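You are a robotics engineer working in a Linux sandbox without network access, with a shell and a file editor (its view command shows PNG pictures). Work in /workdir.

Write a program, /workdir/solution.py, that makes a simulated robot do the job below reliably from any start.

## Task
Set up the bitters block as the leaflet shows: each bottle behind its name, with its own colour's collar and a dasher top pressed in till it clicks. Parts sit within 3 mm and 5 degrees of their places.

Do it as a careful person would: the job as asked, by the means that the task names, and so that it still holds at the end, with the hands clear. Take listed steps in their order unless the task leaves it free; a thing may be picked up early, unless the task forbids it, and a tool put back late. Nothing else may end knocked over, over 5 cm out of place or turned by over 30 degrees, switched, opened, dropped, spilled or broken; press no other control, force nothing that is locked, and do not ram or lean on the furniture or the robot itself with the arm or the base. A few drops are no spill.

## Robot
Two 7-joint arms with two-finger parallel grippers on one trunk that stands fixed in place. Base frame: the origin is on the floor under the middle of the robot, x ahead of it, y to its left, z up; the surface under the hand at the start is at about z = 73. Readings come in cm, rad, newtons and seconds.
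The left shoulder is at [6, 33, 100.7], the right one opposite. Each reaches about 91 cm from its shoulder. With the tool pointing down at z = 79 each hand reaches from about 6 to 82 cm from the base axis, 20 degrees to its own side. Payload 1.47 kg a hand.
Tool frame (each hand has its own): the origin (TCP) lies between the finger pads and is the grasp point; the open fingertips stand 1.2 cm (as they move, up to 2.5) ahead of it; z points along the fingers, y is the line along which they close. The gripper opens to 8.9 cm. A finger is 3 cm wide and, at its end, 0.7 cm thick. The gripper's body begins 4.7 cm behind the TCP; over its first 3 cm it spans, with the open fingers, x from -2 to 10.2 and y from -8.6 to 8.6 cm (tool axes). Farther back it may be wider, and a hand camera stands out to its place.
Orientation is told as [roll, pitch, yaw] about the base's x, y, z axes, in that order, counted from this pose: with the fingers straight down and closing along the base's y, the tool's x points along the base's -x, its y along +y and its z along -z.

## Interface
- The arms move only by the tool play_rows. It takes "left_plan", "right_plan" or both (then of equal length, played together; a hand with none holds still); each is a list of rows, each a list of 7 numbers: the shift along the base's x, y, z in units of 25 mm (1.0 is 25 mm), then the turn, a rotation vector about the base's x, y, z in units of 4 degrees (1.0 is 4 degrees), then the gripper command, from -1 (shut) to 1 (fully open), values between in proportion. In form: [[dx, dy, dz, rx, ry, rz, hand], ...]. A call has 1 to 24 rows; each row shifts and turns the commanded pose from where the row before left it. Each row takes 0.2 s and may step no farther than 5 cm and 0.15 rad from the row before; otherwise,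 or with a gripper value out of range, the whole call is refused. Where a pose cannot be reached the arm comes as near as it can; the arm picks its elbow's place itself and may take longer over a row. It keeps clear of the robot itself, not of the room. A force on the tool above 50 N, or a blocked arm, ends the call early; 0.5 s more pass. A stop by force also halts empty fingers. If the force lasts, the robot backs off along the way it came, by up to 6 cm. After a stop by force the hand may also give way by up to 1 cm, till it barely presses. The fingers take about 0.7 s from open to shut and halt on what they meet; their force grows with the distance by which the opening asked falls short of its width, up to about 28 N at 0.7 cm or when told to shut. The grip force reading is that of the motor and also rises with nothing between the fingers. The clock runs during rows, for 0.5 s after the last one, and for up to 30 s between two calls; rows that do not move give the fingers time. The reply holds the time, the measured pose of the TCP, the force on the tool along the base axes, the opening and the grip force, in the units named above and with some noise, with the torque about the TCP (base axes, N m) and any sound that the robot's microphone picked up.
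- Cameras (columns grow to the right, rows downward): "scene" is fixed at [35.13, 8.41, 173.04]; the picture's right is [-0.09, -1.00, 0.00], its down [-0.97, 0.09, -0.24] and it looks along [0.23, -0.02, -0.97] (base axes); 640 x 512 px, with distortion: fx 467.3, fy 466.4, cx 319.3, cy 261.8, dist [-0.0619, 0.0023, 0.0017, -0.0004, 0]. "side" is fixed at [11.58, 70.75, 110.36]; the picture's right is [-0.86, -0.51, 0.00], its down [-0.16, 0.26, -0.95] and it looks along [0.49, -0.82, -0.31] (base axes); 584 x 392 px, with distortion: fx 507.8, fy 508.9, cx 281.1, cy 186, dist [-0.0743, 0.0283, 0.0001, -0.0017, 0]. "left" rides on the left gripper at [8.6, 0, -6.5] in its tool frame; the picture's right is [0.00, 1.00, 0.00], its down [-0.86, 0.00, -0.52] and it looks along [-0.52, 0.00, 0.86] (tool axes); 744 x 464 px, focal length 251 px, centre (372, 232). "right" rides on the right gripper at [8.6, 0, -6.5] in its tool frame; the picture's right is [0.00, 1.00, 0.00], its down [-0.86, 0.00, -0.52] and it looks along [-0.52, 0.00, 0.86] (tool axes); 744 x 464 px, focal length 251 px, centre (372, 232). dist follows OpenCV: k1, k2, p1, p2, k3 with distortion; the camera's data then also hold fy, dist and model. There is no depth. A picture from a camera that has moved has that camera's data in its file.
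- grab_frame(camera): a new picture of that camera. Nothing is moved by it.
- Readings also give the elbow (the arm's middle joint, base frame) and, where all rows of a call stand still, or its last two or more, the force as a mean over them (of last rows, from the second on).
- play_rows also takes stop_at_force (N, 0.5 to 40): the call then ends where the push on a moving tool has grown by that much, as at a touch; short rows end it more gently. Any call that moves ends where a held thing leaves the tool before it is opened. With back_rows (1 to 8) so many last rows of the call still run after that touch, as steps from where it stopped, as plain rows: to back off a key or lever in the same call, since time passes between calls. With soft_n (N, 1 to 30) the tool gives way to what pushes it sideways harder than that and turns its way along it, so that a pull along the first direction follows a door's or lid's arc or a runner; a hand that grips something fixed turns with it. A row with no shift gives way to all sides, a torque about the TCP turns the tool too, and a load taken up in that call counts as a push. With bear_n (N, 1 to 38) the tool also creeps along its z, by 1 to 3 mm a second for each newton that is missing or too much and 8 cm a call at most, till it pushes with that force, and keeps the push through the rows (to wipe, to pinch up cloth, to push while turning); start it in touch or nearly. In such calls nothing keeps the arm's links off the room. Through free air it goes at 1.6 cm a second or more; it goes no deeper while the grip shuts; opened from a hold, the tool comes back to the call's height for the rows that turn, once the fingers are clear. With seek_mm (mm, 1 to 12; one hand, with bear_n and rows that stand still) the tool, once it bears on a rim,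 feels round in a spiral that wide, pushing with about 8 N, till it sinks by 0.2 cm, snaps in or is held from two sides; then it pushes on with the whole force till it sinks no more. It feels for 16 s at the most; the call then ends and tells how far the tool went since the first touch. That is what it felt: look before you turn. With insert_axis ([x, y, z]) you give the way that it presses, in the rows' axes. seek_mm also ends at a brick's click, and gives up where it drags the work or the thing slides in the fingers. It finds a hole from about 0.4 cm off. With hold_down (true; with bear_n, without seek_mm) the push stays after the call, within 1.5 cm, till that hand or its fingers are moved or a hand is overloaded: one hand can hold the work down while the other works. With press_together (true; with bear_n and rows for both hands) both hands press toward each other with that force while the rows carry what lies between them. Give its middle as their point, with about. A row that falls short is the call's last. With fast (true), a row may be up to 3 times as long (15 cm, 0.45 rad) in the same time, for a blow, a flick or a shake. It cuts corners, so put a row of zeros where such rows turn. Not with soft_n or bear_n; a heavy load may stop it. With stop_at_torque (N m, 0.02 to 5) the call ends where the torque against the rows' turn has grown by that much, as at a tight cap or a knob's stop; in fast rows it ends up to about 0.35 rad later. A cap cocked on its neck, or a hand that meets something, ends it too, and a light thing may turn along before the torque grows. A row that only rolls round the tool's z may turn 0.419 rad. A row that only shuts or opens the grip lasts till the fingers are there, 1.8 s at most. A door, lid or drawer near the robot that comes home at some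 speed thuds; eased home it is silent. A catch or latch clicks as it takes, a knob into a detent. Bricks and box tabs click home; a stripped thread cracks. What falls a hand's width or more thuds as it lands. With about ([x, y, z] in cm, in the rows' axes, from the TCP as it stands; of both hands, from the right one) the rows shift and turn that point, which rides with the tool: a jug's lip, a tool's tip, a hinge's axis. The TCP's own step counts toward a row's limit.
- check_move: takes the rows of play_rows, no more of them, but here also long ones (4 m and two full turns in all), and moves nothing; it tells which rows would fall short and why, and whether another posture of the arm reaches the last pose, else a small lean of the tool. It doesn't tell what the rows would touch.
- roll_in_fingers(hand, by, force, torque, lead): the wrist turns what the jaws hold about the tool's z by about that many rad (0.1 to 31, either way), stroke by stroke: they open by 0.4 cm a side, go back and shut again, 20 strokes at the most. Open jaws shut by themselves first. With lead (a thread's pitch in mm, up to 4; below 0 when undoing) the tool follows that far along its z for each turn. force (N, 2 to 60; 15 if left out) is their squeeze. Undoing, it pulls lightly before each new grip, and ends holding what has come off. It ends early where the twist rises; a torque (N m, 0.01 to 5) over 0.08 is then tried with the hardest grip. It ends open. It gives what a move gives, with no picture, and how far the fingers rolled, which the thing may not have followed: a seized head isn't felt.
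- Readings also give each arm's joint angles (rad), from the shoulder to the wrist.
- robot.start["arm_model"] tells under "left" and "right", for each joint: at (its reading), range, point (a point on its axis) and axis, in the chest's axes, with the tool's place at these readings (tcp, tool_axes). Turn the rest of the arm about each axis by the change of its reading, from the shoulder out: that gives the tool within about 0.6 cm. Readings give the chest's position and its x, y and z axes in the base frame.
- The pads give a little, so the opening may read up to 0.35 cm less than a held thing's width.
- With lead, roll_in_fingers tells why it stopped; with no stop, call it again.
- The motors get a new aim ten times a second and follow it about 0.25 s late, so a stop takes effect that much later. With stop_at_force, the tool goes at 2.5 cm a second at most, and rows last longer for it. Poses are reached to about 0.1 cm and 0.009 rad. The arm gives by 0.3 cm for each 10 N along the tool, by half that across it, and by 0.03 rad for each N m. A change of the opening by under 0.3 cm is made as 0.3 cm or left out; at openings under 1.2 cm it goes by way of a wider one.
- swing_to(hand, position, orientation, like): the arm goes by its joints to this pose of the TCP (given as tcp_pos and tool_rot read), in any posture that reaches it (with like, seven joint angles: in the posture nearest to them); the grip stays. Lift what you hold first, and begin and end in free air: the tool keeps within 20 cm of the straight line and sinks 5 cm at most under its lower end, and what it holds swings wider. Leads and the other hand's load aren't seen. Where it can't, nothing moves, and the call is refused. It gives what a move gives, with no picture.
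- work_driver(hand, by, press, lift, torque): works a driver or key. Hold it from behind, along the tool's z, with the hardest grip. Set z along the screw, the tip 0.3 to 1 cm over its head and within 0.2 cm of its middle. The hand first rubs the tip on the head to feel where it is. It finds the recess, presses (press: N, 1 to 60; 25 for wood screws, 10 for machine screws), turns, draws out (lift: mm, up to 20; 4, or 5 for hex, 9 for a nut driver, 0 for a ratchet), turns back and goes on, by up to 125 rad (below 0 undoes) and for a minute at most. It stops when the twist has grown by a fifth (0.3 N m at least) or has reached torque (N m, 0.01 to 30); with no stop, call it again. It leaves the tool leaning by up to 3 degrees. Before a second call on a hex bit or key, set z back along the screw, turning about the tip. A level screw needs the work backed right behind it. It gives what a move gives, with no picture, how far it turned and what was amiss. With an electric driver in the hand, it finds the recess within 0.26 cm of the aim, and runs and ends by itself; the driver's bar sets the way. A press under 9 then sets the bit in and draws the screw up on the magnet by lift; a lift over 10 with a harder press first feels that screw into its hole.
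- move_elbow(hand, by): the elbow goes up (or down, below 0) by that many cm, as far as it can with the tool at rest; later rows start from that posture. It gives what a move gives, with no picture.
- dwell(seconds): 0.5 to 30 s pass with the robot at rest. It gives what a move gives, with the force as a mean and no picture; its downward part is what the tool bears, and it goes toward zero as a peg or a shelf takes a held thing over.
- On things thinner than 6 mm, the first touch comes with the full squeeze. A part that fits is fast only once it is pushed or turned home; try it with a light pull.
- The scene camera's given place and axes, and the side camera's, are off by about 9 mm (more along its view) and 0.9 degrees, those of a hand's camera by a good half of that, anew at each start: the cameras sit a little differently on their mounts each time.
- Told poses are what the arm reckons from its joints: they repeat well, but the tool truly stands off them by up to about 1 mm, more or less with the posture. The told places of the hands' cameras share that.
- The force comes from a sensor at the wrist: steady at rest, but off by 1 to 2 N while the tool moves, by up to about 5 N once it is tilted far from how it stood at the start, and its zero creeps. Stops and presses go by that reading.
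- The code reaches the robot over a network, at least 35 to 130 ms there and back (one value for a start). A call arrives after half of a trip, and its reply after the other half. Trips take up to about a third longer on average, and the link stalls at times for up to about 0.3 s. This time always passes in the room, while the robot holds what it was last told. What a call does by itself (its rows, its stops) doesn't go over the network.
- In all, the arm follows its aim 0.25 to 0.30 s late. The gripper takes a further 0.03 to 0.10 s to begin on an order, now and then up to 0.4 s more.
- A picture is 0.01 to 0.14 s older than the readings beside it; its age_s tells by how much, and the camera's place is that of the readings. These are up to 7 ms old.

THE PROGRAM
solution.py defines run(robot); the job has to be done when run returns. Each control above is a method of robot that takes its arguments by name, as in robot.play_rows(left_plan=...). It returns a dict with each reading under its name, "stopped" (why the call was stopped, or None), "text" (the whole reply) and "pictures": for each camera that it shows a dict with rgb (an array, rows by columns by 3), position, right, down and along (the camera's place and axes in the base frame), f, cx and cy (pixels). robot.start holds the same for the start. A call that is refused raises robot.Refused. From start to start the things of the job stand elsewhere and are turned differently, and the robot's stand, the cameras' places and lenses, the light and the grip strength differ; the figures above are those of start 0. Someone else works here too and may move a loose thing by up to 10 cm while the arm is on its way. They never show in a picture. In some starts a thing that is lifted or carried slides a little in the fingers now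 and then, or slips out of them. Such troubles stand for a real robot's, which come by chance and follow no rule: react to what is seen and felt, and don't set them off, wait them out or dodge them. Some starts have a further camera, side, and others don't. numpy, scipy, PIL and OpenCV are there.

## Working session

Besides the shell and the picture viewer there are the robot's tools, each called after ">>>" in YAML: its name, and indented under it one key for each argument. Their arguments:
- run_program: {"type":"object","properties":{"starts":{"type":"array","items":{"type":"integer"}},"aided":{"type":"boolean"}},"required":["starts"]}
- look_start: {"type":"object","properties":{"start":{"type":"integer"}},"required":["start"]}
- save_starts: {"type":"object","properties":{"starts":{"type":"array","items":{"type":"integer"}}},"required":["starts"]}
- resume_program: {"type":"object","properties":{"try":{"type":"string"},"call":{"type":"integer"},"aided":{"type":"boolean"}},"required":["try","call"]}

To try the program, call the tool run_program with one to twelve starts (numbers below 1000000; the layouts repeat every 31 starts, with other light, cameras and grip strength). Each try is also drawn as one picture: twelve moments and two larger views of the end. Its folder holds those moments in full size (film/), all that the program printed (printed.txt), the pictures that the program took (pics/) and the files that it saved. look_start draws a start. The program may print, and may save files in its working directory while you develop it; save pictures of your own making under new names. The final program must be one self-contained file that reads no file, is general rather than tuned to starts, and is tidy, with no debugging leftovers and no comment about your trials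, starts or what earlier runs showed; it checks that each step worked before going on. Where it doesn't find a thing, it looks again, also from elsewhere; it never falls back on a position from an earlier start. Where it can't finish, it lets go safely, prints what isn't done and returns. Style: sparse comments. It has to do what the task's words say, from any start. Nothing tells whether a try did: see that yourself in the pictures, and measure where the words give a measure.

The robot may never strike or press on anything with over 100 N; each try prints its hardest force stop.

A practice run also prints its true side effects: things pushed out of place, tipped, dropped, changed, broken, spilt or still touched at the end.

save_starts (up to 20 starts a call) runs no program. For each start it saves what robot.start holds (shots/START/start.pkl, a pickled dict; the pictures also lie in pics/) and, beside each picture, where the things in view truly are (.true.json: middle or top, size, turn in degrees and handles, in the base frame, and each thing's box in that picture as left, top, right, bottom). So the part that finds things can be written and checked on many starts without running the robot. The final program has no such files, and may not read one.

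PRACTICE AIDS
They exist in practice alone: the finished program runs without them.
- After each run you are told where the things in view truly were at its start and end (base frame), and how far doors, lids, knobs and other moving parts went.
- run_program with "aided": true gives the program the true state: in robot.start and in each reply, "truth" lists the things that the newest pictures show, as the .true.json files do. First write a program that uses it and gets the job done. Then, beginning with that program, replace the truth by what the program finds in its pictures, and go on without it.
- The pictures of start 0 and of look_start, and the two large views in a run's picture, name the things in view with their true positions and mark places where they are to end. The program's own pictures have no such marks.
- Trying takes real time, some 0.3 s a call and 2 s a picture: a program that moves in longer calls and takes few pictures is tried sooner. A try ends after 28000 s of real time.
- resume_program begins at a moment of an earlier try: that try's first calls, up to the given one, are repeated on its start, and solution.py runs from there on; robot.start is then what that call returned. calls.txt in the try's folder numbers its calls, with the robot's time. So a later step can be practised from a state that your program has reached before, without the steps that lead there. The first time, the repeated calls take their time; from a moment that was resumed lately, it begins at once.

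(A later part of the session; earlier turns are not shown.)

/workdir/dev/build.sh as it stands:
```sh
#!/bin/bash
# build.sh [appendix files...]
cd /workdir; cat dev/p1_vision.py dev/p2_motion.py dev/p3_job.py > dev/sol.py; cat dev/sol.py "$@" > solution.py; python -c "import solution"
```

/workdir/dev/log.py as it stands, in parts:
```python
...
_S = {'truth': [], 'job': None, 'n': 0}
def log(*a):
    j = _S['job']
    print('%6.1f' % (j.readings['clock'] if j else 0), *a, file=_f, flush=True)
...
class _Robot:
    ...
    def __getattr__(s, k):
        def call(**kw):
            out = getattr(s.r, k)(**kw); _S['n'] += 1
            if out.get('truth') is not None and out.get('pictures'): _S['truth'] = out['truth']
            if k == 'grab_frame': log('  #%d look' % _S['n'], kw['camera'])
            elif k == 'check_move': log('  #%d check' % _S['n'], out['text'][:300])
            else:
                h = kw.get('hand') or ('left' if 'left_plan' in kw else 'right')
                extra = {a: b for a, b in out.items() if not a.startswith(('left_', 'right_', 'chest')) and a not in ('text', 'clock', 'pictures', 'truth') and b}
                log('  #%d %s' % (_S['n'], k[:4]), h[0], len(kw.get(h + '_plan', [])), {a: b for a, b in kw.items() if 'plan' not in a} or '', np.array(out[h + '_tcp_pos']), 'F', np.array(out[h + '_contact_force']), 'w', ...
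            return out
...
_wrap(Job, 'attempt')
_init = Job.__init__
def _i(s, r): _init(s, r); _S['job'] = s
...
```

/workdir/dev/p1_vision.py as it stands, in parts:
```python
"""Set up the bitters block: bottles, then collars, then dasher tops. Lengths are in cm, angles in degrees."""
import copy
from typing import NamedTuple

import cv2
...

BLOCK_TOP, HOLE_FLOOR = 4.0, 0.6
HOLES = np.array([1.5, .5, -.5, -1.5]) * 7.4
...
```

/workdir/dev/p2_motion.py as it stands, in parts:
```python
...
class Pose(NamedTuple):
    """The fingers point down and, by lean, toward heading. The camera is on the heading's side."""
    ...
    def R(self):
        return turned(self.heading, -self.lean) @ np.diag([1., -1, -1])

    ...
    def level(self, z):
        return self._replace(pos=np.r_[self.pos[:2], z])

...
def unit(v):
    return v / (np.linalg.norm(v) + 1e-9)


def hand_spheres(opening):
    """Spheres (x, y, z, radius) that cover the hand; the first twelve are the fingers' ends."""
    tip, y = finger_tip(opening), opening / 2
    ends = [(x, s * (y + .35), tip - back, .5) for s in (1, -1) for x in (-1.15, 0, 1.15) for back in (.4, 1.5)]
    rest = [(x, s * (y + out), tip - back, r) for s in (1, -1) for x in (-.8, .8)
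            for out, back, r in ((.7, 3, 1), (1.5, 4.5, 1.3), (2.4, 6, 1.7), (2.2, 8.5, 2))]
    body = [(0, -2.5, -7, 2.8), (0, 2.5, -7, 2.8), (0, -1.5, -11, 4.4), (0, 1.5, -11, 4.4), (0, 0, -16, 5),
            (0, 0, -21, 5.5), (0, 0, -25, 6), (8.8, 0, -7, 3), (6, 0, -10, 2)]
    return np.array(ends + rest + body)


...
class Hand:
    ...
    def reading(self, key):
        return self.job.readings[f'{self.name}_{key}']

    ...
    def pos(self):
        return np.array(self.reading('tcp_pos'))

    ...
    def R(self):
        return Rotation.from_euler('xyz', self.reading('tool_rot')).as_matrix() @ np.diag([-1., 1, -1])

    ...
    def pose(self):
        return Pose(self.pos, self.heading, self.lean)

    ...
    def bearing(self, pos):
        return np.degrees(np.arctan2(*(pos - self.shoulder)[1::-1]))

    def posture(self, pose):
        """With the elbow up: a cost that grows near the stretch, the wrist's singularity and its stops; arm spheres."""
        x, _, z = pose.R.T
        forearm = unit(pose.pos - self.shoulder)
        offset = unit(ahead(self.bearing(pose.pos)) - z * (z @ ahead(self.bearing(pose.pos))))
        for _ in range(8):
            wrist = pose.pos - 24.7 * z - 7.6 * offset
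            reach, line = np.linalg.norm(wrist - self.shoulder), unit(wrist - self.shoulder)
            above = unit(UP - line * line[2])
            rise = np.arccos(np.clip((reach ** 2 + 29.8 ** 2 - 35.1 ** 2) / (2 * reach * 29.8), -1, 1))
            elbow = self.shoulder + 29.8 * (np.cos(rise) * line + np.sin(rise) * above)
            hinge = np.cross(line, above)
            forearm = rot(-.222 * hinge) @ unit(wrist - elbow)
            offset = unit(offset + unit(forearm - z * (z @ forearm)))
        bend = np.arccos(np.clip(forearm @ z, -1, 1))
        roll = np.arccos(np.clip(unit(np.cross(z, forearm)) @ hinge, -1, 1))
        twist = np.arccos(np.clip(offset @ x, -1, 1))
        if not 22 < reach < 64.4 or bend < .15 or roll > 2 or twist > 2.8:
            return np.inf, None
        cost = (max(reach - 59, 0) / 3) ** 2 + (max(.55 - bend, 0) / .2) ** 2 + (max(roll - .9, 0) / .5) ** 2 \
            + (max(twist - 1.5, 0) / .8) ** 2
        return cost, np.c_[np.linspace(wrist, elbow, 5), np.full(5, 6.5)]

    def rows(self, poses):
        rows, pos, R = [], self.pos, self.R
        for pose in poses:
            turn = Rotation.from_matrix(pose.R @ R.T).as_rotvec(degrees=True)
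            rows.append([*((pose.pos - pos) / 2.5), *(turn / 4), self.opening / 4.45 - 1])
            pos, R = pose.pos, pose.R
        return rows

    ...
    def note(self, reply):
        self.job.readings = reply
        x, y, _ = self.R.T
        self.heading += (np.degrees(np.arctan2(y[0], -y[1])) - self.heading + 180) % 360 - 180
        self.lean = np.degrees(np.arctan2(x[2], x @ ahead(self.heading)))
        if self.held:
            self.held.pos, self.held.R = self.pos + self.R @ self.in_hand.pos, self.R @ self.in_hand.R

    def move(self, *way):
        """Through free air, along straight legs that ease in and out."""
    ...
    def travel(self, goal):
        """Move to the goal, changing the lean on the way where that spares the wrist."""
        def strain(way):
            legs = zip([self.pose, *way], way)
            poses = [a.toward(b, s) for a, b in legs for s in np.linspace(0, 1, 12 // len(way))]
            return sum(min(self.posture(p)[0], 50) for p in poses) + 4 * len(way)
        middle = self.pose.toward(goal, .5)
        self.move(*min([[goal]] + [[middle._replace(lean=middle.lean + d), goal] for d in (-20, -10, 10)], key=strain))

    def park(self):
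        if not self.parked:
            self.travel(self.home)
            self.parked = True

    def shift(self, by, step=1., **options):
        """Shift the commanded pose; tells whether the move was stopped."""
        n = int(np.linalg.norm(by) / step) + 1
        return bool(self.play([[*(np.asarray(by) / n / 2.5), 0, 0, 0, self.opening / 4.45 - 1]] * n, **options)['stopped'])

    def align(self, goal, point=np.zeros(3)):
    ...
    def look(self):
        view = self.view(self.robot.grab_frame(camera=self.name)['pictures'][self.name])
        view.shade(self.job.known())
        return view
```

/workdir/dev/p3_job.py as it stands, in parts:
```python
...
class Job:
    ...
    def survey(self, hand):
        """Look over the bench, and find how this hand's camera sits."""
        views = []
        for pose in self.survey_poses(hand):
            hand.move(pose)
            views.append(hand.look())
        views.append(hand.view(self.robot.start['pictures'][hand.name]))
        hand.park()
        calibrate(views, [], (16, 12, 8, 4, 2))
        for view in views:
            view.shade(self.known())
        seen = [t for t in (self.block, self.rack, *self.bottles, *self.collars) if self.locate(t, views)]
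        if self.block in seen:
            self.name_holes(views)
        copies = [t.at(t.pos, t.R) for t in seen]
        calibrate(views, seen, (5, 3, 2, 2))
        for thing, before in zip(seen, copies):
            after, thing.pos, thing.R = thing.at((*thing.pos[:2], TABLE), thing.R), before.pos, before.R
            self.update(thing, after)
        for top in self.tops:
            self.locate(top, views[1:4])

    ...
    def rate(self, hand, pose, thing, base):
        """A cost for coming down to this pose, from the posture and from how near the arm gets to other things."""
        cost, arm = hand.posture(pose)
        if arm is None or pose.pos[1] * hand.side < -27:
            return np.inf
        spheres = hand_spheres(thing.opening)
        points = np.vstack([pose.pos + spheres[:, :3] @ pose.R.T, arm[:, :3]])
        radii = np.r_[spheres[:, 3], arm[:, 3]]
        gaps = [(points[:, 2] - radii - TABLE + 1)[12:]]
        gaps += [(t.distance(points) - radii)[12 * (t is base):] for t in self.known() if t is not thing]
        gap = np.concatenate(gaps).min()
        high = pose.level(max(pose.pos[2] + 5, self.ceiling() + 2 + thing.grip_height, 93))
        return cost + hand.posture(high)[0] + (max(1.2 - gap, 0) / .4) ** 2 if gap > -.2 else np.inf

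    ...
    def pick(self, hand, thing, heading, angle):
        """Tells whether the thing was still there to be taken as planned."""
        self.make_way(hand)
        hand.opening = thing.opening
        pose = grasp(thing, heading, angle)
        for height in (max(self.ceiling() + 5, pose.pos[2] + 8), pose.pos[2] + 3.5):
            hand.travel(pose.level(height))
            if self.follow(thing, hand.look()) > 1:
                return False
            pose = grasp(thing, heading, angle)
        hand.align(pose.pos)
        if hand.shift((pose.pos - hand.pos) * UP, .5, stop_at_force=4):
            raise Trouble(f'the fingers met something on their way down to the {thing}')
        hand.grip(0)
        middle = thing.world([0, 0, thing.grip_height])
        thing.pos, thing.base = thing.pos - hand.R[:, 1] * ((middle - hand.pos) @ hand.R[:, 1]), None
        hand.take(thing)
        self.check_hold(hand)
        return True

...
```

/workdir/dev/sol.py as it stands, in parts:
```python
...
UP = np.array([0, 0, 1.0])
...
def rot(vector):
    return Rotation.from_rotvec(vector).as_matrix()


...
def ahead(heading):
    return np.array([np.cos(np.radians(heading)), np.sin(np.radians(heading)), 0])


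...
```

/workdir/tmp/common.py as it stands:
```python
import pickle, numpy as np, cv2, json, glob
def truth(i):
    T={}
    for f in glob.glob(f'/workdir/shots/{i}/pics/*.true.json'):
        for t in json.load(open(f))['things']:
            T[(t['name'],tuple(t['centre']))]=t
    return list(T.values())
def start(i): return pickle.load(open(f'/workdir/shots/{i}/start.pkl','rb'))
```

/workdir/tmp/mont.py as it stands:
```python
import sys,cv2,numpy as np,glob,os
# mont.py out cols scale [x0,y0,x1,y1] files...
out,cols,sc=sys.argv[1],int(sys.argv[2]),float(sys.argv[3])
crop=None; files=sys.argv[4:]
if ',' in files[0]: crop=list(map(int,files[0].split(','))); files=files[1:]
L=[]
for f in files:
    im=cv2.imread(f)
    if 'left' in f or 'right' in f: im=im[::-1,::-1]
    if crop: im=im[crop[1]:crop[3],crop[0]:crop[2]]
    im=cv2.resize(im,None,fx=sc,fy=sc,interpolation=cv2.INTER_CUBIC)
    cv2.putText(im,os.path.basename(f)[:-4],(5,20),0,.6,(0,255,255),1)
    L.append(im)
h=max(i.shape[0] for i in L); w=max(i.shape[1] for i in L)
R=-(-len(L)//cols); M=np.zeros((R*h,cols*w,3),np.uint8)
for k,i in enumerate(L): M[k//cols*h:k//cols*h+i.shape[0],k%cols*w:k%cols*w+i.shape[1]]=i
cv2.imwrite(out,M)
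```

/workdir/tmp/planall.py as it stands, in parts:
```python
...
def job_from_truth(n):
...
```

```bash
cd /workdir; cat dev/kin.py; python - <<'E'
import sys; sys.path.insert(0,'tmp')
from common import *
s=start(0); m=s['arm_model']['left']
for k in m: print(k, m[k])
E
grep -h "out of reach" runs/010_start2/log.txt | head -2; grep -h "stopped in" runs/010_start4/log.txt | head -1; grep -n "blue collar\|blue bottle" runs/010_start4/log.txt | tail -40 | cut -c1-150
```

```text
import numpy as np
def rot(w):
    t=np.linalg.norm(w)
    if t<1e-12: return np.eye(3)
    x,y,z=w/t; K=np.array([[0,-z,y],[z,0,-x],[-y,x,0]])
    return np.eye(3)+np.sin(t)*K+(1-np.cos(t))*K@K
from scipy.spatial.transform import Rotation as Ro
def tool(h,l):
    return Ro.from_euler('xyz',[0,l,h+180],degrees=True).as_matrix()@np.diag([-1.,1,-1])
class Arm:
    def __init__(s,st,h):
        m=st['arm_model'][h]; s.at=np.array(m['at']); s.P=np.array(m['point'])+st['chest position']; s.A=np.array(m['axis']); s.A/=np.linalg.norm(s.A,axis=1)[:,None]
        s.tcp=np.array(m['tcp'])+st['chest position']; s.R=np.array(m['tool_axes']).T; s.range=np.array(m['range'])
    def fk(s,q):
        R=np.eye(3); t=np.zeros(3); P=[];A=[]
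        for p,a,d in zip(s.P,s.A,q-s.at):
            P.append(R@p+t); A.append(R@a); Q=rot(a*d); t=t+R@(p-Q@p); R=R@Q
        return R@s.tcp+t,R@s.R,np.array(P),np.array(A)
    def ik(s,p,R,q,n=25):
        q=np.array(q,float)
        for i in range(n):
            p1,R1,P,A=s.fk(q)
            e=np.r_[(p-p1)/30,Ro.from_matrix(R@R1.T).as_rotvec()]
            if np.abs(e).max()<1e-3 and i>3: break
            J=np.vstack([np.cross(A,p1-P).T/30,A.T])
            Ji=J.T@np.linalg.inv(J@J.T+1e-3*np.eye(6))
            g=np.zeros(7); g[2]=-.3*q[2]
            d=Ji@e+(np.eye(7)-Ji@J)@g*(i<n-8 and np.abs(e).max()>1e-2)
            q+=d*min(1,.4/np.abs(d).max())
        return q,np.abs(e).max(),P
at [1.21143, -0.33737, -0.76847, 2.03697, -0.23475, 1.35804, -2.61695]
range [[-3.05433, 3.05433], [-2.02458, 2.05949], [-3.05433, 3.05433], [-0.05236, 3.15905], [-3.05433, 3.05433], [-1.65806, 3.10669], [-3.05433, 3.05433]]
point [[6.0, 33.0, 0.0], [6.0, 33.0, 0.0], [2.59, 42.08, 27.65], [7.26, 40.03, 28.9], [38.55, 24.09, 29.01], [38.55, 24.09, 29.01], [45.12, 20.28, 19.31]]
axis [[0.0, 0.0, -1.0], [0.9361, 0.3516, 0.0], [0.1164, -0.3098, -0.9436], [0.4424, 0.8668, -0.23], [-0.8467, 0.4883, 0.2116], [0.4991, 0.8666, -0.0027], [0.0018, 0.0021, 1.0]]
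slides [False, False, False, False, False, False, False]
tcp [45.09, 20.24, 4.33]
tool_axes [[-1.0, -0.0022, 0.0018], [-0.0022, 1.0, -0.0021], [-0.0018, -0.0021, -1.0]]
  65.1   #30 play r 13  [67.48  8.83 98.25] F [ 0.   0.3 -0.6] w 2.08 j [ 3.1 -1.2 -1.6  1.2 -1.5  1.3  0.6] {'right hand out of reach, approached as far as the arm can': 'row 12 (row 12: joint 1 at its end (1 is at the shoulder); short by 0.5 cm and 0.0 rad)', "right joints allow a turn about the tool's z of": [2.443, -3.491]}
  68.3 TROUBLE attempt the right arm did not get where it should: out of reach
  76.3   #39 play l 18 {'stop_at_force': 4} [70.71 20.43 86.34] F [ 0.4 -0.1  1.2] w 2.03 j [ 2.3 -1.1 -1.9  1.7 -1.   0.8 -0.1] {'stopped': "stopped in row 15 (left hand): the force on the tool changed by as much as was asked; the commanded pose now lies on the row's line, as far along as the tool got", "left joints allow a turn about the tool's z of": [2.967, -3.84], 'stopped in row 15 (left hand)': "the force on the tool changed by as much as was asked; the commanded pose now lies on the row's line, as far along as the tool got"}
17:  21.0  locate blue bottle True [61.51 -5.15 73.  ] q ([0.55, 0.32, 0.12], 3) err [-0.19 -0.05  0.  ] tilt 0/0 (0.4s)
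21:  21.0  locate blue collar True [49.62 24.54 73.  ] q ([0.54], 1) err [-0.08  0.04  0.05] tilt 0/0 (0.1s)
43:  52.6  locate blue bottle True [61.63 -4.98 73.  ] q ([0.69], 1) err [-0.07  0.12 -0.  ] tilt 0/0 (0.1s)
47:  52.6  locate blue collar True [49.64 24.82 73.  ] q ([0.87], 1) err [-0.06  0.32  0.05] tilt 0/0 (0.1s)
147: 143.6 PLAN blue bottle 0.1 left 0 26 (1.0s)
150: 146.7  locate blue bottle True [61.51 -5.06 73.  ] q ([0.91], 1) err [-0.19  0.04 -0.  ] tilt 0/0 (0.0s)
153: 148.2  locate blue bottle True [61.51 -5.09 73.  ] q ([0.88], 1) err [-0.19  0.01 -0.  ] tilt 0/0 (0.0s)
285: 260.1 PLAN blue collar 0.6 right 75 20 (1.0s)
289: 270.5  locate blue collar True [49.56 24.53 73.  ] q ([0.98], 1) err [-0.14  0.03  0.05] tilt 0/0 (0.0s)
292: 272.4  locate blue collar True [49.61 24.56 73.  ] q ([0.8], 1) err [-0.09  0.06  0.05] tilt 0/0 (0.0s)
300: 280.8  locate blue bottle False [72.49 -1.72 73.6 ] q ([0.35, 0.3, 0.27, 0.25], 10) err [-0.11  0.08 -0.8 ] tilt 0/0 (0.2s)
301: 280.8 TROUBLE attempt the blue bottle is no longer where it was
305: 282.1  locate blue bottle False [72.49 -1.72 73.6 ] q ([0.33, 0.23, 0.23, 0.14], 9) err [-0.11  0.08 -0.8 ] tilt 0/0 (0.2s)
306: 282.1 TROUBLE attempt the blue bottle is no longer where it was
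310: 283.4  locate blue bottle False [72.49 -1.72 73.6 ] q ([0.34, 0.26, 0.24, 0.23], 10) err [-0.11  0.08 -0.8 ] tilt 0/0 (0.2s)
311: 283.4 TROUBLE attempt the blue bottle is no longer where it was
315: 284.7  locate blue bottle False [72.49 -1.72 73.6 ] q ([0.36, 0.24, 0.11, 0.1], 9) err [-0.11  0.08 -0.8 ] tilt 0/0 (0.1s)
316: 284.7 TROUBLE attempt the blue bottle is no longer where it was
320: 285.9  locate blue bottle False [72.49 -1.72 73.6 ] q ([0.27, 0.24, 0.21, 0.15], 10) err [-0.11  0.08 -0.8 ] tilt 0/0 (0.2s)
321: 285.9 TROUBLE attempt the blue bottle is no longer where it was
325: 287.1  locate blue bottle False [72.49 -1.72 73.6 ] q ([0.31, 0.3, 0.27, 0.24], 10) err [-0.11  0.08 -0.8 ] tilt 0/0 (0.2s)
326: 287.1 TROUBLE attempt the blue bottle is no longer where it was
330: 288.3  locate blue bottle False [72.49 -1.72 73.6 ] q ([0.25, 0.2, 0.18, 0.17], 10) err [-0.11  0.08 -0.8 ] tilt 0/0 (0.3s)
331: 288.3 TROUBLE attempt the blue bottle is no longer where it was
335: 289.7  locate blue bottle True [72.63 -1.69 73.  ] q ([0.39, 0.15, 0.09, 0.07], 4) err [ 0.03  0.11 -1.4 ] tilt 0/0 (0.1s)
342: 294.8 TROUBLE attempt the blue collar did not go in
```

```bash
cd /workdir; python - <<'E'
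p='/workdir/dev/p2_motion.py'; s=open(p).read()
old=s[s.index("    def posture(self, pose):"):s.index("    def rows(self, poses):")]
new='''    def posture(self, pose):
        """The arm with its elbow straight up: a cost that grows near its stretch, its stops and a straight wrist,
        its joint angles, and spheres that cover the forearm."""
        x, _, z = pose.R.T
        offset = unit(ahead(self.bearing(pose.pos)) - z * (z @ ahead(self.bearing(pose.pos))))
        for _ in range(8):
            wrist = pose.pos - 24.7 * z - 7.6 * offset
            reach, line = np.linalg.norm(wrist - self.shoulder), unit(wrist - self.shoulder)
            above = unit(UP - line * line[2])
            rise = np.arccos(np.clip((reach ** 2 + 29.8 ** 2 - 35.1 ** 2) / (2 * reach * 29.8), -1, 1))
            upper = np.cos(rise) * line + np.sin(rise) * above
            elbow, hinge = self.shoulder + 29.8 * upper, np.cross(line, above)
            forearm = rot(-.222 * hinge) @ unit(wrist - elbow)
            offset = unit(offset + unit(forearm - z * (z @ forearm)))
        upper, wrist_hinge = rot(.176 * hinge) @ upper, unit(np.cross(z, forearm))
        bend, roll, twist = angle(z, forearm, wrist_hinge), angle(wrist_hinge, hinge, forearm), angle(x, offset, z)
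        joints = [-self.side * np.radians(self.bearing(wrist)), angle(upper, UP, hinge), 0, angle(forearm, upper, hinge) % (2 * np.pi),
                  self.side * roll, bend, self.side * twist]
        if not 22 < reach < 64.4 or bend < .15 or abs(roll) > 2 or abs(twist) > 2.9:
            return np.inf, joints, None
        cost = (max(reach - 59, 0) / 3) ** 2 + (max(.55 - bend, 0) / .2) ** 2 + (max(abs(roll) - .9, 0) / .5) ** 2 \\
            + (max(abs(twist) - 1.5, 0) / .8) ** 2
        return cost, joints, np.c_[np.linspace(wrist, elbow, 5), np.full(5, 6.5)]

'''
s=s.replace(old,new)
s=s.replace("def hand_spheres(",'''def angle(a, b, axis):
    """From a to b about the axis, in rad."""
    return np.arctan2(np.cross(a, b) @ axis, a @ b)


def hand_spheres(''')
open(p,'w').write(s)
p='/workdir/dev/p3_job.py'; s=open(p).read()
s=s.replace("cost, arm = hand.posture(pose)","cost, _, arm = hand.posture(pose)")
open(p,'w').write(s)
E
dev/build.sh; cat > tmp/a.py <<'E'
from planall import *; import kin
j=job_from_truth(0); st=start(0)
for h in j.hands:
    A=kin.Arm(st,h.name); s=h.side
    for p in (Pose(np.array([50,24*s,101.]),-110*s,15),Pose(np.array([54,12*s,100.]),-35*s,25),Pose(np.array([70,-10*s,88.]),20*s,25),Pose(np.array([45,10*s,76.]),60*s,20),h.home):
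        c,q,_=h.posture(p); q=np.array(q); pos,R,P,Ax=A.fk(q)
        q2,e,_=A.ik(p.pos,p.R,q)
        print(h.name,q,pos-p.pos,Rotation.from_matrix(R@p.R.T).as_rotvec(),q2,'%.3f'%e)
E
cd tmp; python a.py
```

```text
left [ 0.08 -0.04  0.    1.97  0.26  1.3  -1.93] [ 0.06  0.01 -0.01] [0. 0. 0.] [ 0.08 -0.04  0.    1.97  0.26  1.3  -1.93] 0.000
left [ 0.39 -0.11  0.    2.22  0.16  0.61 -0.34] [ 0.05 -0.   -0.01] [0. 0. 0.] [ 0.39 -0.11  0.    2.22  0.16  0.61 -0.34] 0.000
left [ 0.69  1.16  0.    0.59 -0.4   1.19  1.16] [-0.02  0.01 -0.01] [ 0.  0. -0.] [ 0.69  1.16 -0.    0.59 -0.4   1.19  1.16] 0.000
left [ 0.65  0.36  0.    2.25 -0.58  0.66  2.18] [ 0.02 -0.02 -0.03] [ 0.  0. -0.] [ 0.65  0.36 -0.    2.25 -0.58  0.66  2.18] 0.000
left [-0.23 -0.32  0.    2.27  0.06  0.99 -0.26] [0.05 0.03 0.01] [0. 0. 0.] [-0.23 -0.32  0.    2.27  0.06  0.99 -0.26] 0.000
right [ 0.08 -0.04  0.    1.97  0.26  1.3  -1.93] [ 0.05 -0.   -0.  ] [ 0.  0. -0.] [ 0.08 -0.04  0.    1.97  0.26  1.3  -1.93] 0.000
right [ 0.39 -0.11  0.    2.22  0.16  0.61 -0.34] [ 0.04  0.02 -0.01] [ 0. -0. -0.] [ 0.39 -0.11 -0.    2.22  0.16  0.61 -0.34] 0.000
right [ 0.69  1.16  0.    0.59 -0.4   1.19  1.16] [-0.02  0.01 -0.01] [0. 0. 0.] [ 0.69  1.16 -0.    0.59 -0.4   1.19  1.16] 0.000
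right [ 0.65  0.36  0.    2.25 -0.58  0.66  2.18] [ 0.02  0.04 -0.03] [-0.  0.  0.] [ 0.65  0.36 -0.    2.25 -0.58  0.66  2.18] 0.000
right [-0.23 -0.32  0.    2.27  0.06  0.99 -0.26] [ 0.05 -0.01  0.01] [ 0. -0. -0.] [-0.23 -0.32 -0.    2.27  0.06  0.99 -0.26] 0.000
```

```bash
cd /workdir; ls runs/010_start4/pics | head -30 | tr '\n' ' '; d=runs/010_start4/pics; python tmp/mont.py tmp/m0.png 3 1.9 220,40,520,400 $d/045_left.png $d/053_left.png $d/100_left.png $d/114_left.png $(ls $d/*_right.png | tail -1) $d/108_left.png; grep SURVEY runs/010_start4/log.txt
```

```text
000_left.json 000_left.png 000_right.json 000_right.png 000_scene.json 000_scene.png 000_side.json 000_side.png 002_left.json 002_left.png 005_left.json 005_left.png 007_left.json 007_left.png 010_left.json 010_left.png 012_left.json 012_left.png 017_right.json 017_right.png 019_right.json 019_right.png 022_right.json 022_right.png 025_right.json 025_right.png 027_right.json 027_right.png 032_left.json 032_left.png   21.0 SURVEY left [0.16 0.19 0.85] [-0.41  0.56  0.23] (32.3s)
  52.6 SURVEY right [0.2  0.62 0.59] [-0.29  0.13 -0.38] (30.8s)[ WARN:0@0.016] global loadsave.cpp:275 findDecoder imread_('runs/010_start4/pics/045_left.png'): can't open/read file: check file path/integrity
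Traceback (most recent call last):
  File "/workdir/tmp/mont.py", line 9, in <module>
    if 'left' in f or 'right' in f: im=im[::-1,::-1]
                                       ~~^^^^^^^^^^^
TypeError: 'NoneType' object is not subscriptable
```

View /workdir/tmp/m0.png

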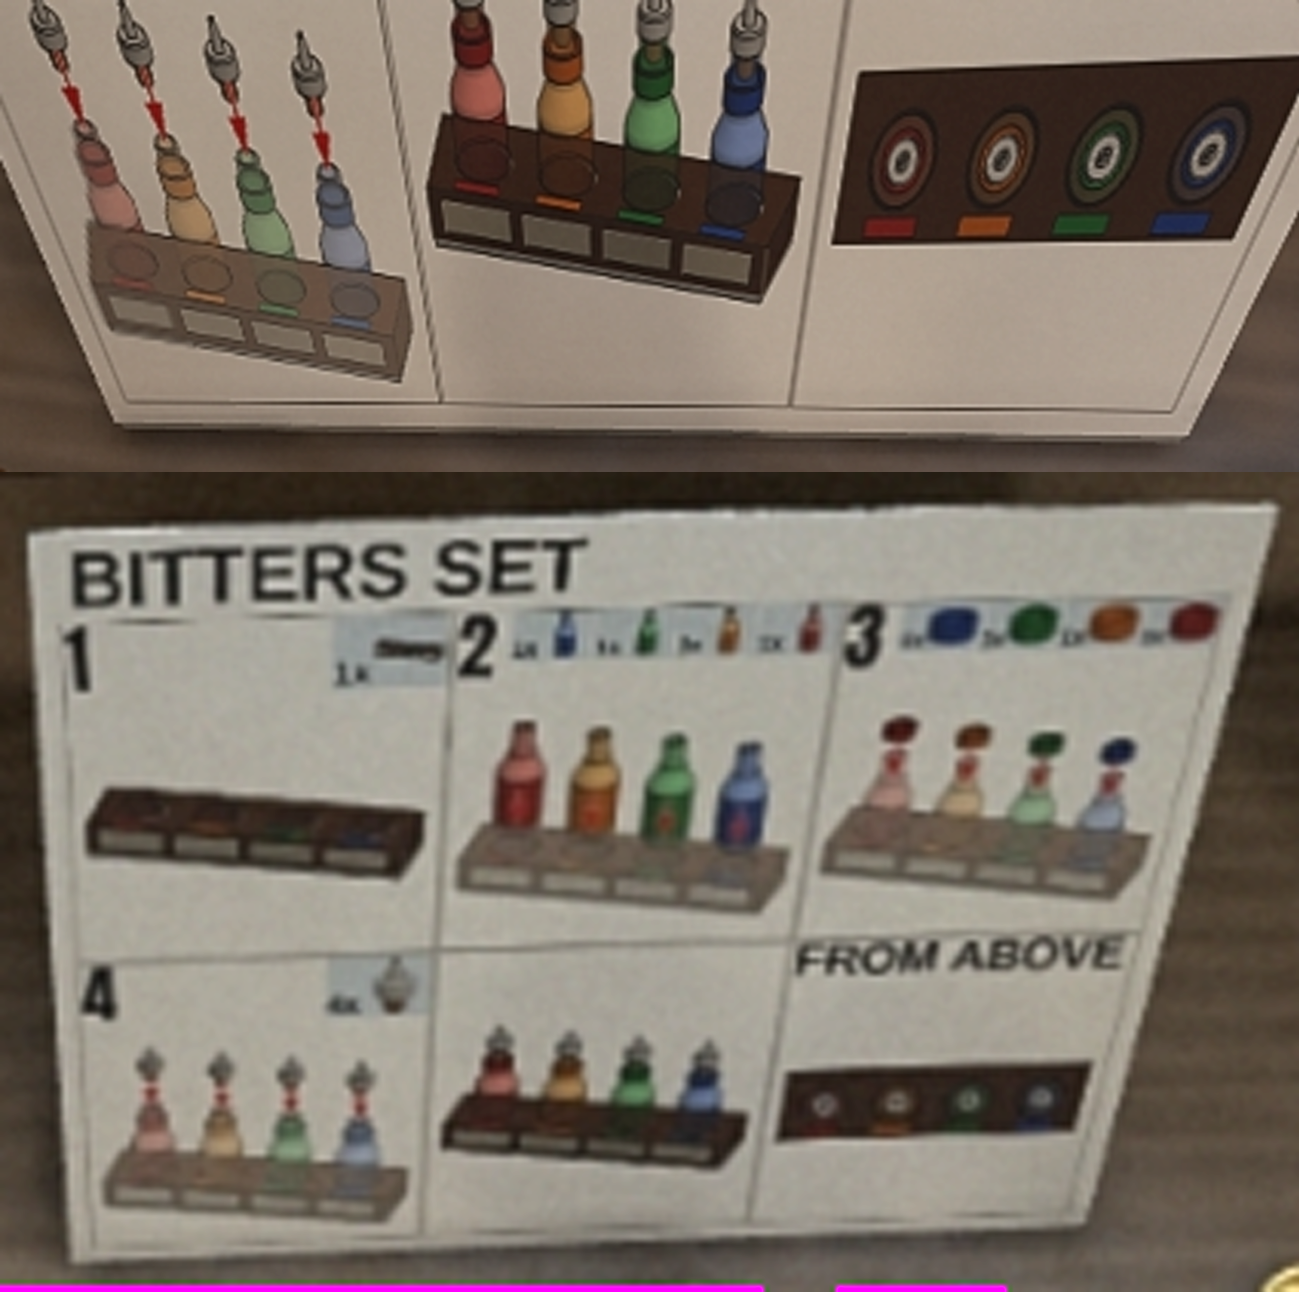

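```bash
cd /workdir; python - <<'E'
p='/workdir/dev/p1_vision.py'; s=open(p).read()
s=s.replace("BLOCK_TOP, HOLE_FLOOR = 4.0, 0.6","BLOCK_TOP, HOLE_FLOOR = 4.0, 1.4")
open(p,'w').write(s)
p='/workdir/dev/p2_motion.py'; s=open(p).read()
s=s.replace("""key=strain))
""","""key=strain))
        self.mend_posture(goal)

    def mend_posture(self, pose):
        \"\"\"Straight moves let the elbow wander, till the shoulder meets its stop.\"\"\"
        cost, joints, _ = self.posture(pose)
        if cost < np.inf and np.abs(np.subtract(joints, self.reading('joint angles'))).max() > .45:
            turn = Rotation.from_matrix(pose.R @ np.diag([-1, 1, -1])).as_euler('xyz')
            with suppress(self.robot.Refused):
                self.note(self.robot.swing_to(hand=self.name, position=pose.pos.tolist(), orientation=turn.tolist(),
                                              like=[float(q) for q in joints]))
""")
open(p,'w').write(s)
p='/workdir/dev/p1_vision.py'; s=open(p).read()
s=s.replace("import copy\n","import copy\nfrom contextlib import suppress\n")
open(p,'w').write(s)
p='/workdir/dev/p3_job.py'; s=open(p).read()
s=s.replace("""            hand.move(pose)
            views.append(hand.look())
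        views.append(hand.view""","""            hand.travel(pose)
            views.append(hand.look())
        views.append(hand.view""")
s=s.replace("""            hand.travel(pose.level(height))
            if self.follow""","""            (hand.travel if height > pose.pos[2] + 4 else hand.move)(pose.level(height))
            if self.follow""")
open(p,'w').write(s)
p='/workdir/dev/log.py'; s=open(p).read()
s=s.replace("if not a.startswith(('left_', 'right_', 'chest'))","if not a.startswith(('left_', 'right_', 'chest', 'stopped in')) and 'joints allow' not in a")
s=s.replace("{a: b for a, b in out.items() if not a.startswith","{a: str(b)[:90] for a, b in out.items() if not a.startswith")
s=s.replace("{a: b for a, b in kw.items() if 'plan' not in a} or ''","{a: b for a, b in kw.items() if 'plan' not in a and k != 'swing_to'} or ''")
s=s.replace("            out = getattr(s.r, k)(**kw); _S['n'] += 1\n","""            _S['n'] += 1
            try: out = getattr(s.r, k)(**kw)
            except s.Refused as e:
                log('REFUSED', k, e); raise
""")
s=s.replace("_init = Job.__init__","""import pickle as _pk
_looks = open('looks.pkl', 'wb')
_look = Hand.look
def _l(h):
    v = _look(h); j = h.job; _S['k'] = _S.get('k', -1) + 1
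    things = [j.block, j.rack, *j.parts]
    def st(t): return (t.pos.copy(), t.R.copy(), t.found, things.index(t.base) if t.base else None)
    _pk.dump(dict(k=_S['k'], n=_S['n'], hand=h.name, mount=h.mount.copy(), gain=h.gain, readings={a: b for a, b in j.readings.items() if a not in ('pictures', 'truth', 'arm_model')},
                  things=[st(t) for t in things], holes=list(j.block.holes), held=things.index(h.held) if h.held else None, truth=_S['truth'], heading=h.heading, lean=h.lean), _looks); _looks.flush()
    log('  look k=%d' % _S['k']); return v
Hand.look = _l
_init = Job.__init__""").replace("if k == 'grab_frame': log('  #%d look' % _S['n'], kw['camera'])","if k == 'grab_frame': pass")
open(p,'w').write(s)
E
dev/build.sh dev/log.py; rm -f log.txt looks.pkl; df -h /workdir | tail -1; cat runs/010_start4/pics/032_left.json | head -c 700
```

```text
/dev/vda        252G  2.0G   80G   3% /
{"position": [65.69, -16.37, 102.52], "right": [-0.8654, -0.501, 0.006], "down": [-0.4986, 0.8623, 0.0883], "along": [-0.0494, 0.0734, -0.9961], "f": 250.9, "cx": 372.0, "cy": 232.0, "age_s": 0.02}
```

>>> run_program:
  starts: [2,4,9,23]
  aided: true

```text
start 2: the program ran to its end; ended at 380 s after 270 calls; force stops 0; side effects: dasher is still touched; picture: runs/011_start2/film.png
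truly, at the start (base frame, cm): bitters block middle [66.6, -1.2, 75.0], turned -95.0 degrees; red dasher bottle middle [64.0, -25.3, 78.7], turned -111.0 degrees; red collar middle [48.1, 4.9, 73.6], turned -101.0 degrees; orange dasher bottle middle [71.9, 21.4, 78.7], turned -68.0 degrees; orange collar middle [50.0, 12.1, 73.6], turned -113.0 degrees; green dasher bottle middle [63.8, 21.8, 78.7], turned 122.0 degrees; green collar middle [57.5, 4.3, 73.6], turned 159.0 degrees; blue dasher bottle middle [80.2, -27.3, 78.7], turned 118.0 degrees; blue collar middle [49.7, 17.6, 73.6], turned -77.0 degrees; dasher top middle [48.3, -1.7, 75.7], turned -84.0 degrees; dasher top middle [48.8, -6.4, 75.7], turned -84.0 degrees; dasher top middle [49.4, -11.2, 75.7], turned -84.0 degrees; dasher top middle [49.9, -16.0, 75.7], turned -84.0 degrees; dasher drying rack middle [49.1, -8.8, 74.0], turned -84.0 degrees; tree arm middle [56.7, -38.3, 73.8], turned -88.0 degrees; tree arm middle [65.1, -38.3, 73.8], turned -93.0 degrees
truly, at the end (base frame, cm): bitters block middle [66.6, -1.2, 75.0], turned -95.0 degrees; red dasher bottle middle [67.6, 9.9, 80.1], turned -111.0 degrees; red collar middle [67.6, 9.9, 83.6], turned -162.0 degrees; orange dasher bottle middle [67.0, 2.5, 80.1], turned -68.0 degrees; orange collar middle [67.0, 2.5, 83.6], turned -171.0 degrees; green dasher bottle middle [66.3, -4.9, 80.1], turned 137.0 degrees; green collar middle [66.2, -4.9, 83.6], turned -125.0 degrees; blue dasher bottle middle [65.7, -12.3, 80.1], turned 88.0 degrees; blue collar middle [65.7, -12.2, 83.6], turned -122.0 degrees; dasher top middle [48.3, -1.7, 75.7], turned -84.0 degrees; dasher top middle [48.8, -6.4, 75.7], turned -84.0 degrees; dasher top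 middle [49.4, -11.2, 75.7], turned -84.0 degrees; dasher top middle [47.7, 42.0, 99.8], turned 7.0 degrees; tree arm middle [56.7, -38.3, 73.8], turned -88.0 degrees; tree arm middle [56.4, -54.2, 73.8], turned -91.0 degrees; tree arm middle [65.1, -38.3, 73.8], turned -93.0 degrees
Trying again: the red bottle did not go in.
Trying again: the green bottle did not go in.
Trying again: the orange collar did not go in.
Trying again: the orange collar did not go in.
Trying again: the orange collar did not go in.
Trying again: the red top did not go in.
Trying again: the red top did not go in.
Trying again: the red top did not go in.
Trying again: the red top did not go in.
Trying again: the red top did not go in.
Trying again: the red top did not go in.
Trying again: the red top did not go in.
Trying again: the red top did not go in.
Giving up: the red top could not be put in place.
Not done: red top, orange top, green top, blue top.

start 4: the program ran to its end; ended at 395 s after 259 calls; force stops 0; side effects: dasher is still touched; picture: runs/011_start4/film.png
truly, at the start (base frame, cm): bitters block middle [71.7, 9.3, 75.0], turned -86.0 degrees; red dasher bottle middle [63.3, -12.3, 78.7], turned -161.0 degrees; red collar middle [61.2, 29.2, 73.6], turned -94.0 degrees; orange dasher bottle middle [71.3, 31.2, 78.7], turned -93.0 degrees; orange collar middle [53.3, 36.0, 73.6], turned -93.0 degrees; green dasher bottle middle [63.8, 36.6, 78.7], turned 9.0 degrees; green collar middle [61.3, 2.7, 73.6], turned -112.0 degrees; blue dasher bottle middle [61.7, -5.1, 78.7], turned 4.0 degrees; blue collar middle [49.7, 24.5, 73.6], turned -99.0 degrees; dasher top middle [54.1, 1.7, 75.7], turned -115.0 degrees; dasher top middle [52.0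, -2.7, 75.7], turned -115.0 degrees; dasher top middle [50.0, -7.0, 75.7], turned -115.0 degrees; dasher top middle [47.9, -11.3, 75.7], turned -115.0 degrees; dasher drying rack middle [51.0, -4.8, 74.0], turned -115.0 degrees; tree arm middle [56.7, -28.3, 73.8], turned -88.0 degrees; tree arm middle [65.1, -28.3, 73.8], turned -93.0 degrees
truly, at the end (base frame, cm): bitters block middle [71.8, 9.3, 75.0], turned -86.0 degrees; red dasher bottle middle [49.5, 41.6, 94.1], turned -131.0 degrees; red collar middle [48.3, 41.9, 97.4], turned -26.0 degrees; orange dasher bottle middle [71.6, 13.0, 80.1], turned -79.0 degrees; orange collar middle [71.6, 13.0, 83.6], turned -49.0 degrees; green dasher bottle middle [72.1, 5.6, 80.1], turned -66.0 degrees; green collar middle [72.1, 5.6, 83.6], turned -172.0 degrees; blue dasher bottle middle [72.6, -1.9, 80.1], turned -26.0 degrees; blue collar middle [72.6, -1.9, 83.6], turned -145.0 degrees; dasher top middle [54.1, 1.7, 75.7], turned -116.0 degrees; dasher top middle [52.0, -2.7, 75.7], turned -116.0 degrees; dasher top middle [47.6, 42.1, 100.2], turned -15.0 degrees; dasher top middle [47.9, -11.3, 75.7], turned -116.0 degrees; tree arm middle [56.4, -44.2, 73.8], turned -91.0 degrees; tree arm middle [56.7, -28.3, 73.8], turned -88.0 degrees; tree arm middle [65.6, -44.1, 73.8], turned -87.0 degrees
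Trying again: the orange bottle did not go in.
Trying again: the green bottle did not go in.
Trying again: the red top did not go in.
Trying again: the red top did not click.
Trying again: the red top did not click.
Trying again: the red top did not click.
Trying again: the red top did not click.
Trying again: the red top did not click.
Trying again: the red top did not click.
Trying again: the red top did not click.
Giving up: the red top could not be put in place.
Not done: red top, orange top, green top, blue top.

start 9: the program ran to its end; ended at 329 s after 209 calls; force stops 0; side effects: dasher is still touched; picture: runs/011_start9/film.png
truly, at the start (base frame, cm): bitters block middle [66.2, -1.9, 75.0], turned -96.0 degrees; red dasher bottle middle [50.8, -18.1, 78.7], turned -66.0 degrees; red collar middle [56.5, 10.1, 73.6], turned 170.0 degrees; orange dasher bottle middle [72.7, 22.4, 78.7], turned -55.0 degrees; orange collar middle [40.8, 19.8, 73.6], turned -100.0 degrees; green dasher bottle middle [64.2, 20.3, 78.7], turned -64.0 degrees; green collar middle [56.9, -8.2, 73.6], turned -99.0 degrees; blue dasher bottle middle [68.4, -27.2, 78.7], turned -38.0 degrees; blue collar middle [47.6, 15.9, 73.6], turned 136.0 degrees; dasher top middle [39.5, 7.4, 75.7], turned -75.0 degrees; dasher top middle [40.7, 2.7, 75.7], turned -75.0 degrees; dasher top middle [41.9, -1.9, 75.7], turned -75.0 degrees; dasher top middle [43.1, -6.6, 75.7], turned -75.0 degrees; dasher drying rack middle [41.3, 0.4, 74.0], turned -75.0 degrees; tree arm middle [51.7, -38.4, 73.8], turned -88.0 degrees; tree arm middle [60.1, -38.3, 73.8], turned -93.0 degrees
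truly, at the end (base frame, cm): bitters block middle [66.2, -1.9, 75.0], turned -96.0 degrees; red dasher bottle middle [67.3, 9.1, 80.1], turned -16.0 degrees; red collar middle [67.4, 9.1, 83.6], turned -130.0 degrees; orange dasher bottle middle [66.5, 1.8, 80.1], turned -85.0 degrees; orange collar middle [66.5, 1.7, 83.6], turned -175.0 degrees; green dasher bottle middle [65.8, -5.6, 80.1], turned -53.0 degrees; green collar middle [65.9, -5.6, 83.6], turned -87.0 degrees; blue dasher bottle middle [65.0, -12.9, 80.1], turned 41.0 degrees; blue collar middle [65.0, -12.8, 83.6], turned -174.0 degrees; dasher top middle [39.4, 7.4, 75.7], turned -76.0 degrees; dasher top middle [40.6, 2.7, 75.7], turned -76.0 degrees; dasher top middle [47.4, -42.1, 99.7], turned 180.0 degrees; dasher top middle [43.0, -6.6, 75.7], turned -76.0 degrees; tree arm middle [51.7, -38.4, 73.8], turned -88.0 degrees; tree arm middle [60.1, -38.3, 73.8], turned -93.0 degrees; tree arm middle [51.4, -54.2, 73.8], turned -91.0 degrees
Trying again: the red bottle did not go in.
Trying again: the orange bottle did not go in.
Trying again: the red bottle is no longer where it was.
Trying again: the red bottle is no longer where it was.
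Trying again: the red bottle is no longer where it was.
Trying again: the red bottle is no longer where it was.
Trying again: the red bottle is no longer where it was.
Trying again: the red bottle is no longer where it was.
Trying again: the red bottle is no longer where it was.
Trying again: the red bottle is no longer where it was.
Giving up: the red top could not be put in place.
Not done: red top, orange top, green top, blue top.

start 23: the program ran to its end; ended at 319 s after 188 calls; force stops 0; side effects: none; picture: runs/011_start23/film.png
truly, at the start (base frame, cm): bitters block middle [72.1, 2.1, 75.0], turned -78.0 degrees; red dasher bottle middle [64.8, -21.1, 78.7], turned -127.0 degrees; red collar middle [60.4, 4.6, 73.6], turned -2.0 degrees; orange dasher bottle middle [73.4, 28.6, 78.7], turned -53.0 degrees; orange collar middle [41.9, 19.5, 73.6], turned -59.0 degrees; green dasher bottle middle [63.1, 27.2, 78.7], turned -32.0 degrees; green collar middle [51.4, 7.6, 73.6], turned -120.0 degrees; blue dasher bottle middle [75.7, -22.5, 78.7], turned -26.0 degrees; blue collar middle [55.7, 25.9, 73.6], turned -151.0 degrees; dasher top middle [54.3, -4.1, 75.7], turned -98.0 degrees; dasher top middle [53.5, -8.9, 75.7], turned -98.0 degrees; dasher top middle [52.8, -13.6, 75.7], turned -98.0 degrees; dasher top middle [52.1, -18.4, 75.7], turned -98.0 degrees; dasher drying rack middle [53.2, -11.2, 74.0], turned -98.0 degrees; tree arm middle [56.7, -33.3, 73.8], turned -88.0 degrees; tree arm middle [65.1, -33.3, 73.8], turned -93.0 degrees
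truly, at the end (base frame, cm): bitters block middle [72.1, 2.1, 75.0], turned -78.0 degrees; red dasher bottle middle [69.7, 13.0, 80.1], turned -53.0 degrees; red collar middle [69.8, 13.0, 83.6], turned 57.0 degrees; orange dasher bottle middle [71.3, 5.7, 80.1], turned -68.0 degrees; orange collar middle [71.3, 5.8, 83.6], turned -134.0 degrees; green dasher bottle middle [72.9, -1.6, 80.1], turned -107.0 degrees; green collar middle [73.0, -1.6, 83.6], turned -166.0 degrees; blue dasher bottle middle [74.5, -8.7, 80.1], turned -26.0 degrees; blue collar middle [74.5, -8.6, 83.6], turned 148.0 degrees; dasher top middle [54.3, -4.1, 75.7], turned -98.0 degrees; dasher top middle [53.5, -8.9, 75.7], turned -98.0 degrees; dasher top middle [52.8, -13.6, 75.7], turned -98.0 degrees; dasher top middle [52.1, -18.4, 75.7], turned -98.0 degrees; tree arm middle [56.4, -49.2, 73.8], turned -91.0 degrees; tree arm middle [56.7, -33.3, 73.8], turned -88.0 degrees; tree arm middle [65.6, -49.1, 73.8], turned -87.0 degrees
Trying again: the blue bottle did not go in.
Trying again: the blue bottle did not go in.
Trying again: the red top is out of reach.
Trying again: the red top is out of reach.
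Trying again: the red top is out of reach.
Trying again: the red top is out of reach.
Trying again: the red top is out of reach.
Trying again: the red top is out of reach.
Trying again: the red top is out of reach.
Trying again: the red top is out of reach.
Giving up: the red top could not be put in place.
Not done: red top, orange top, green top, blue top.
```

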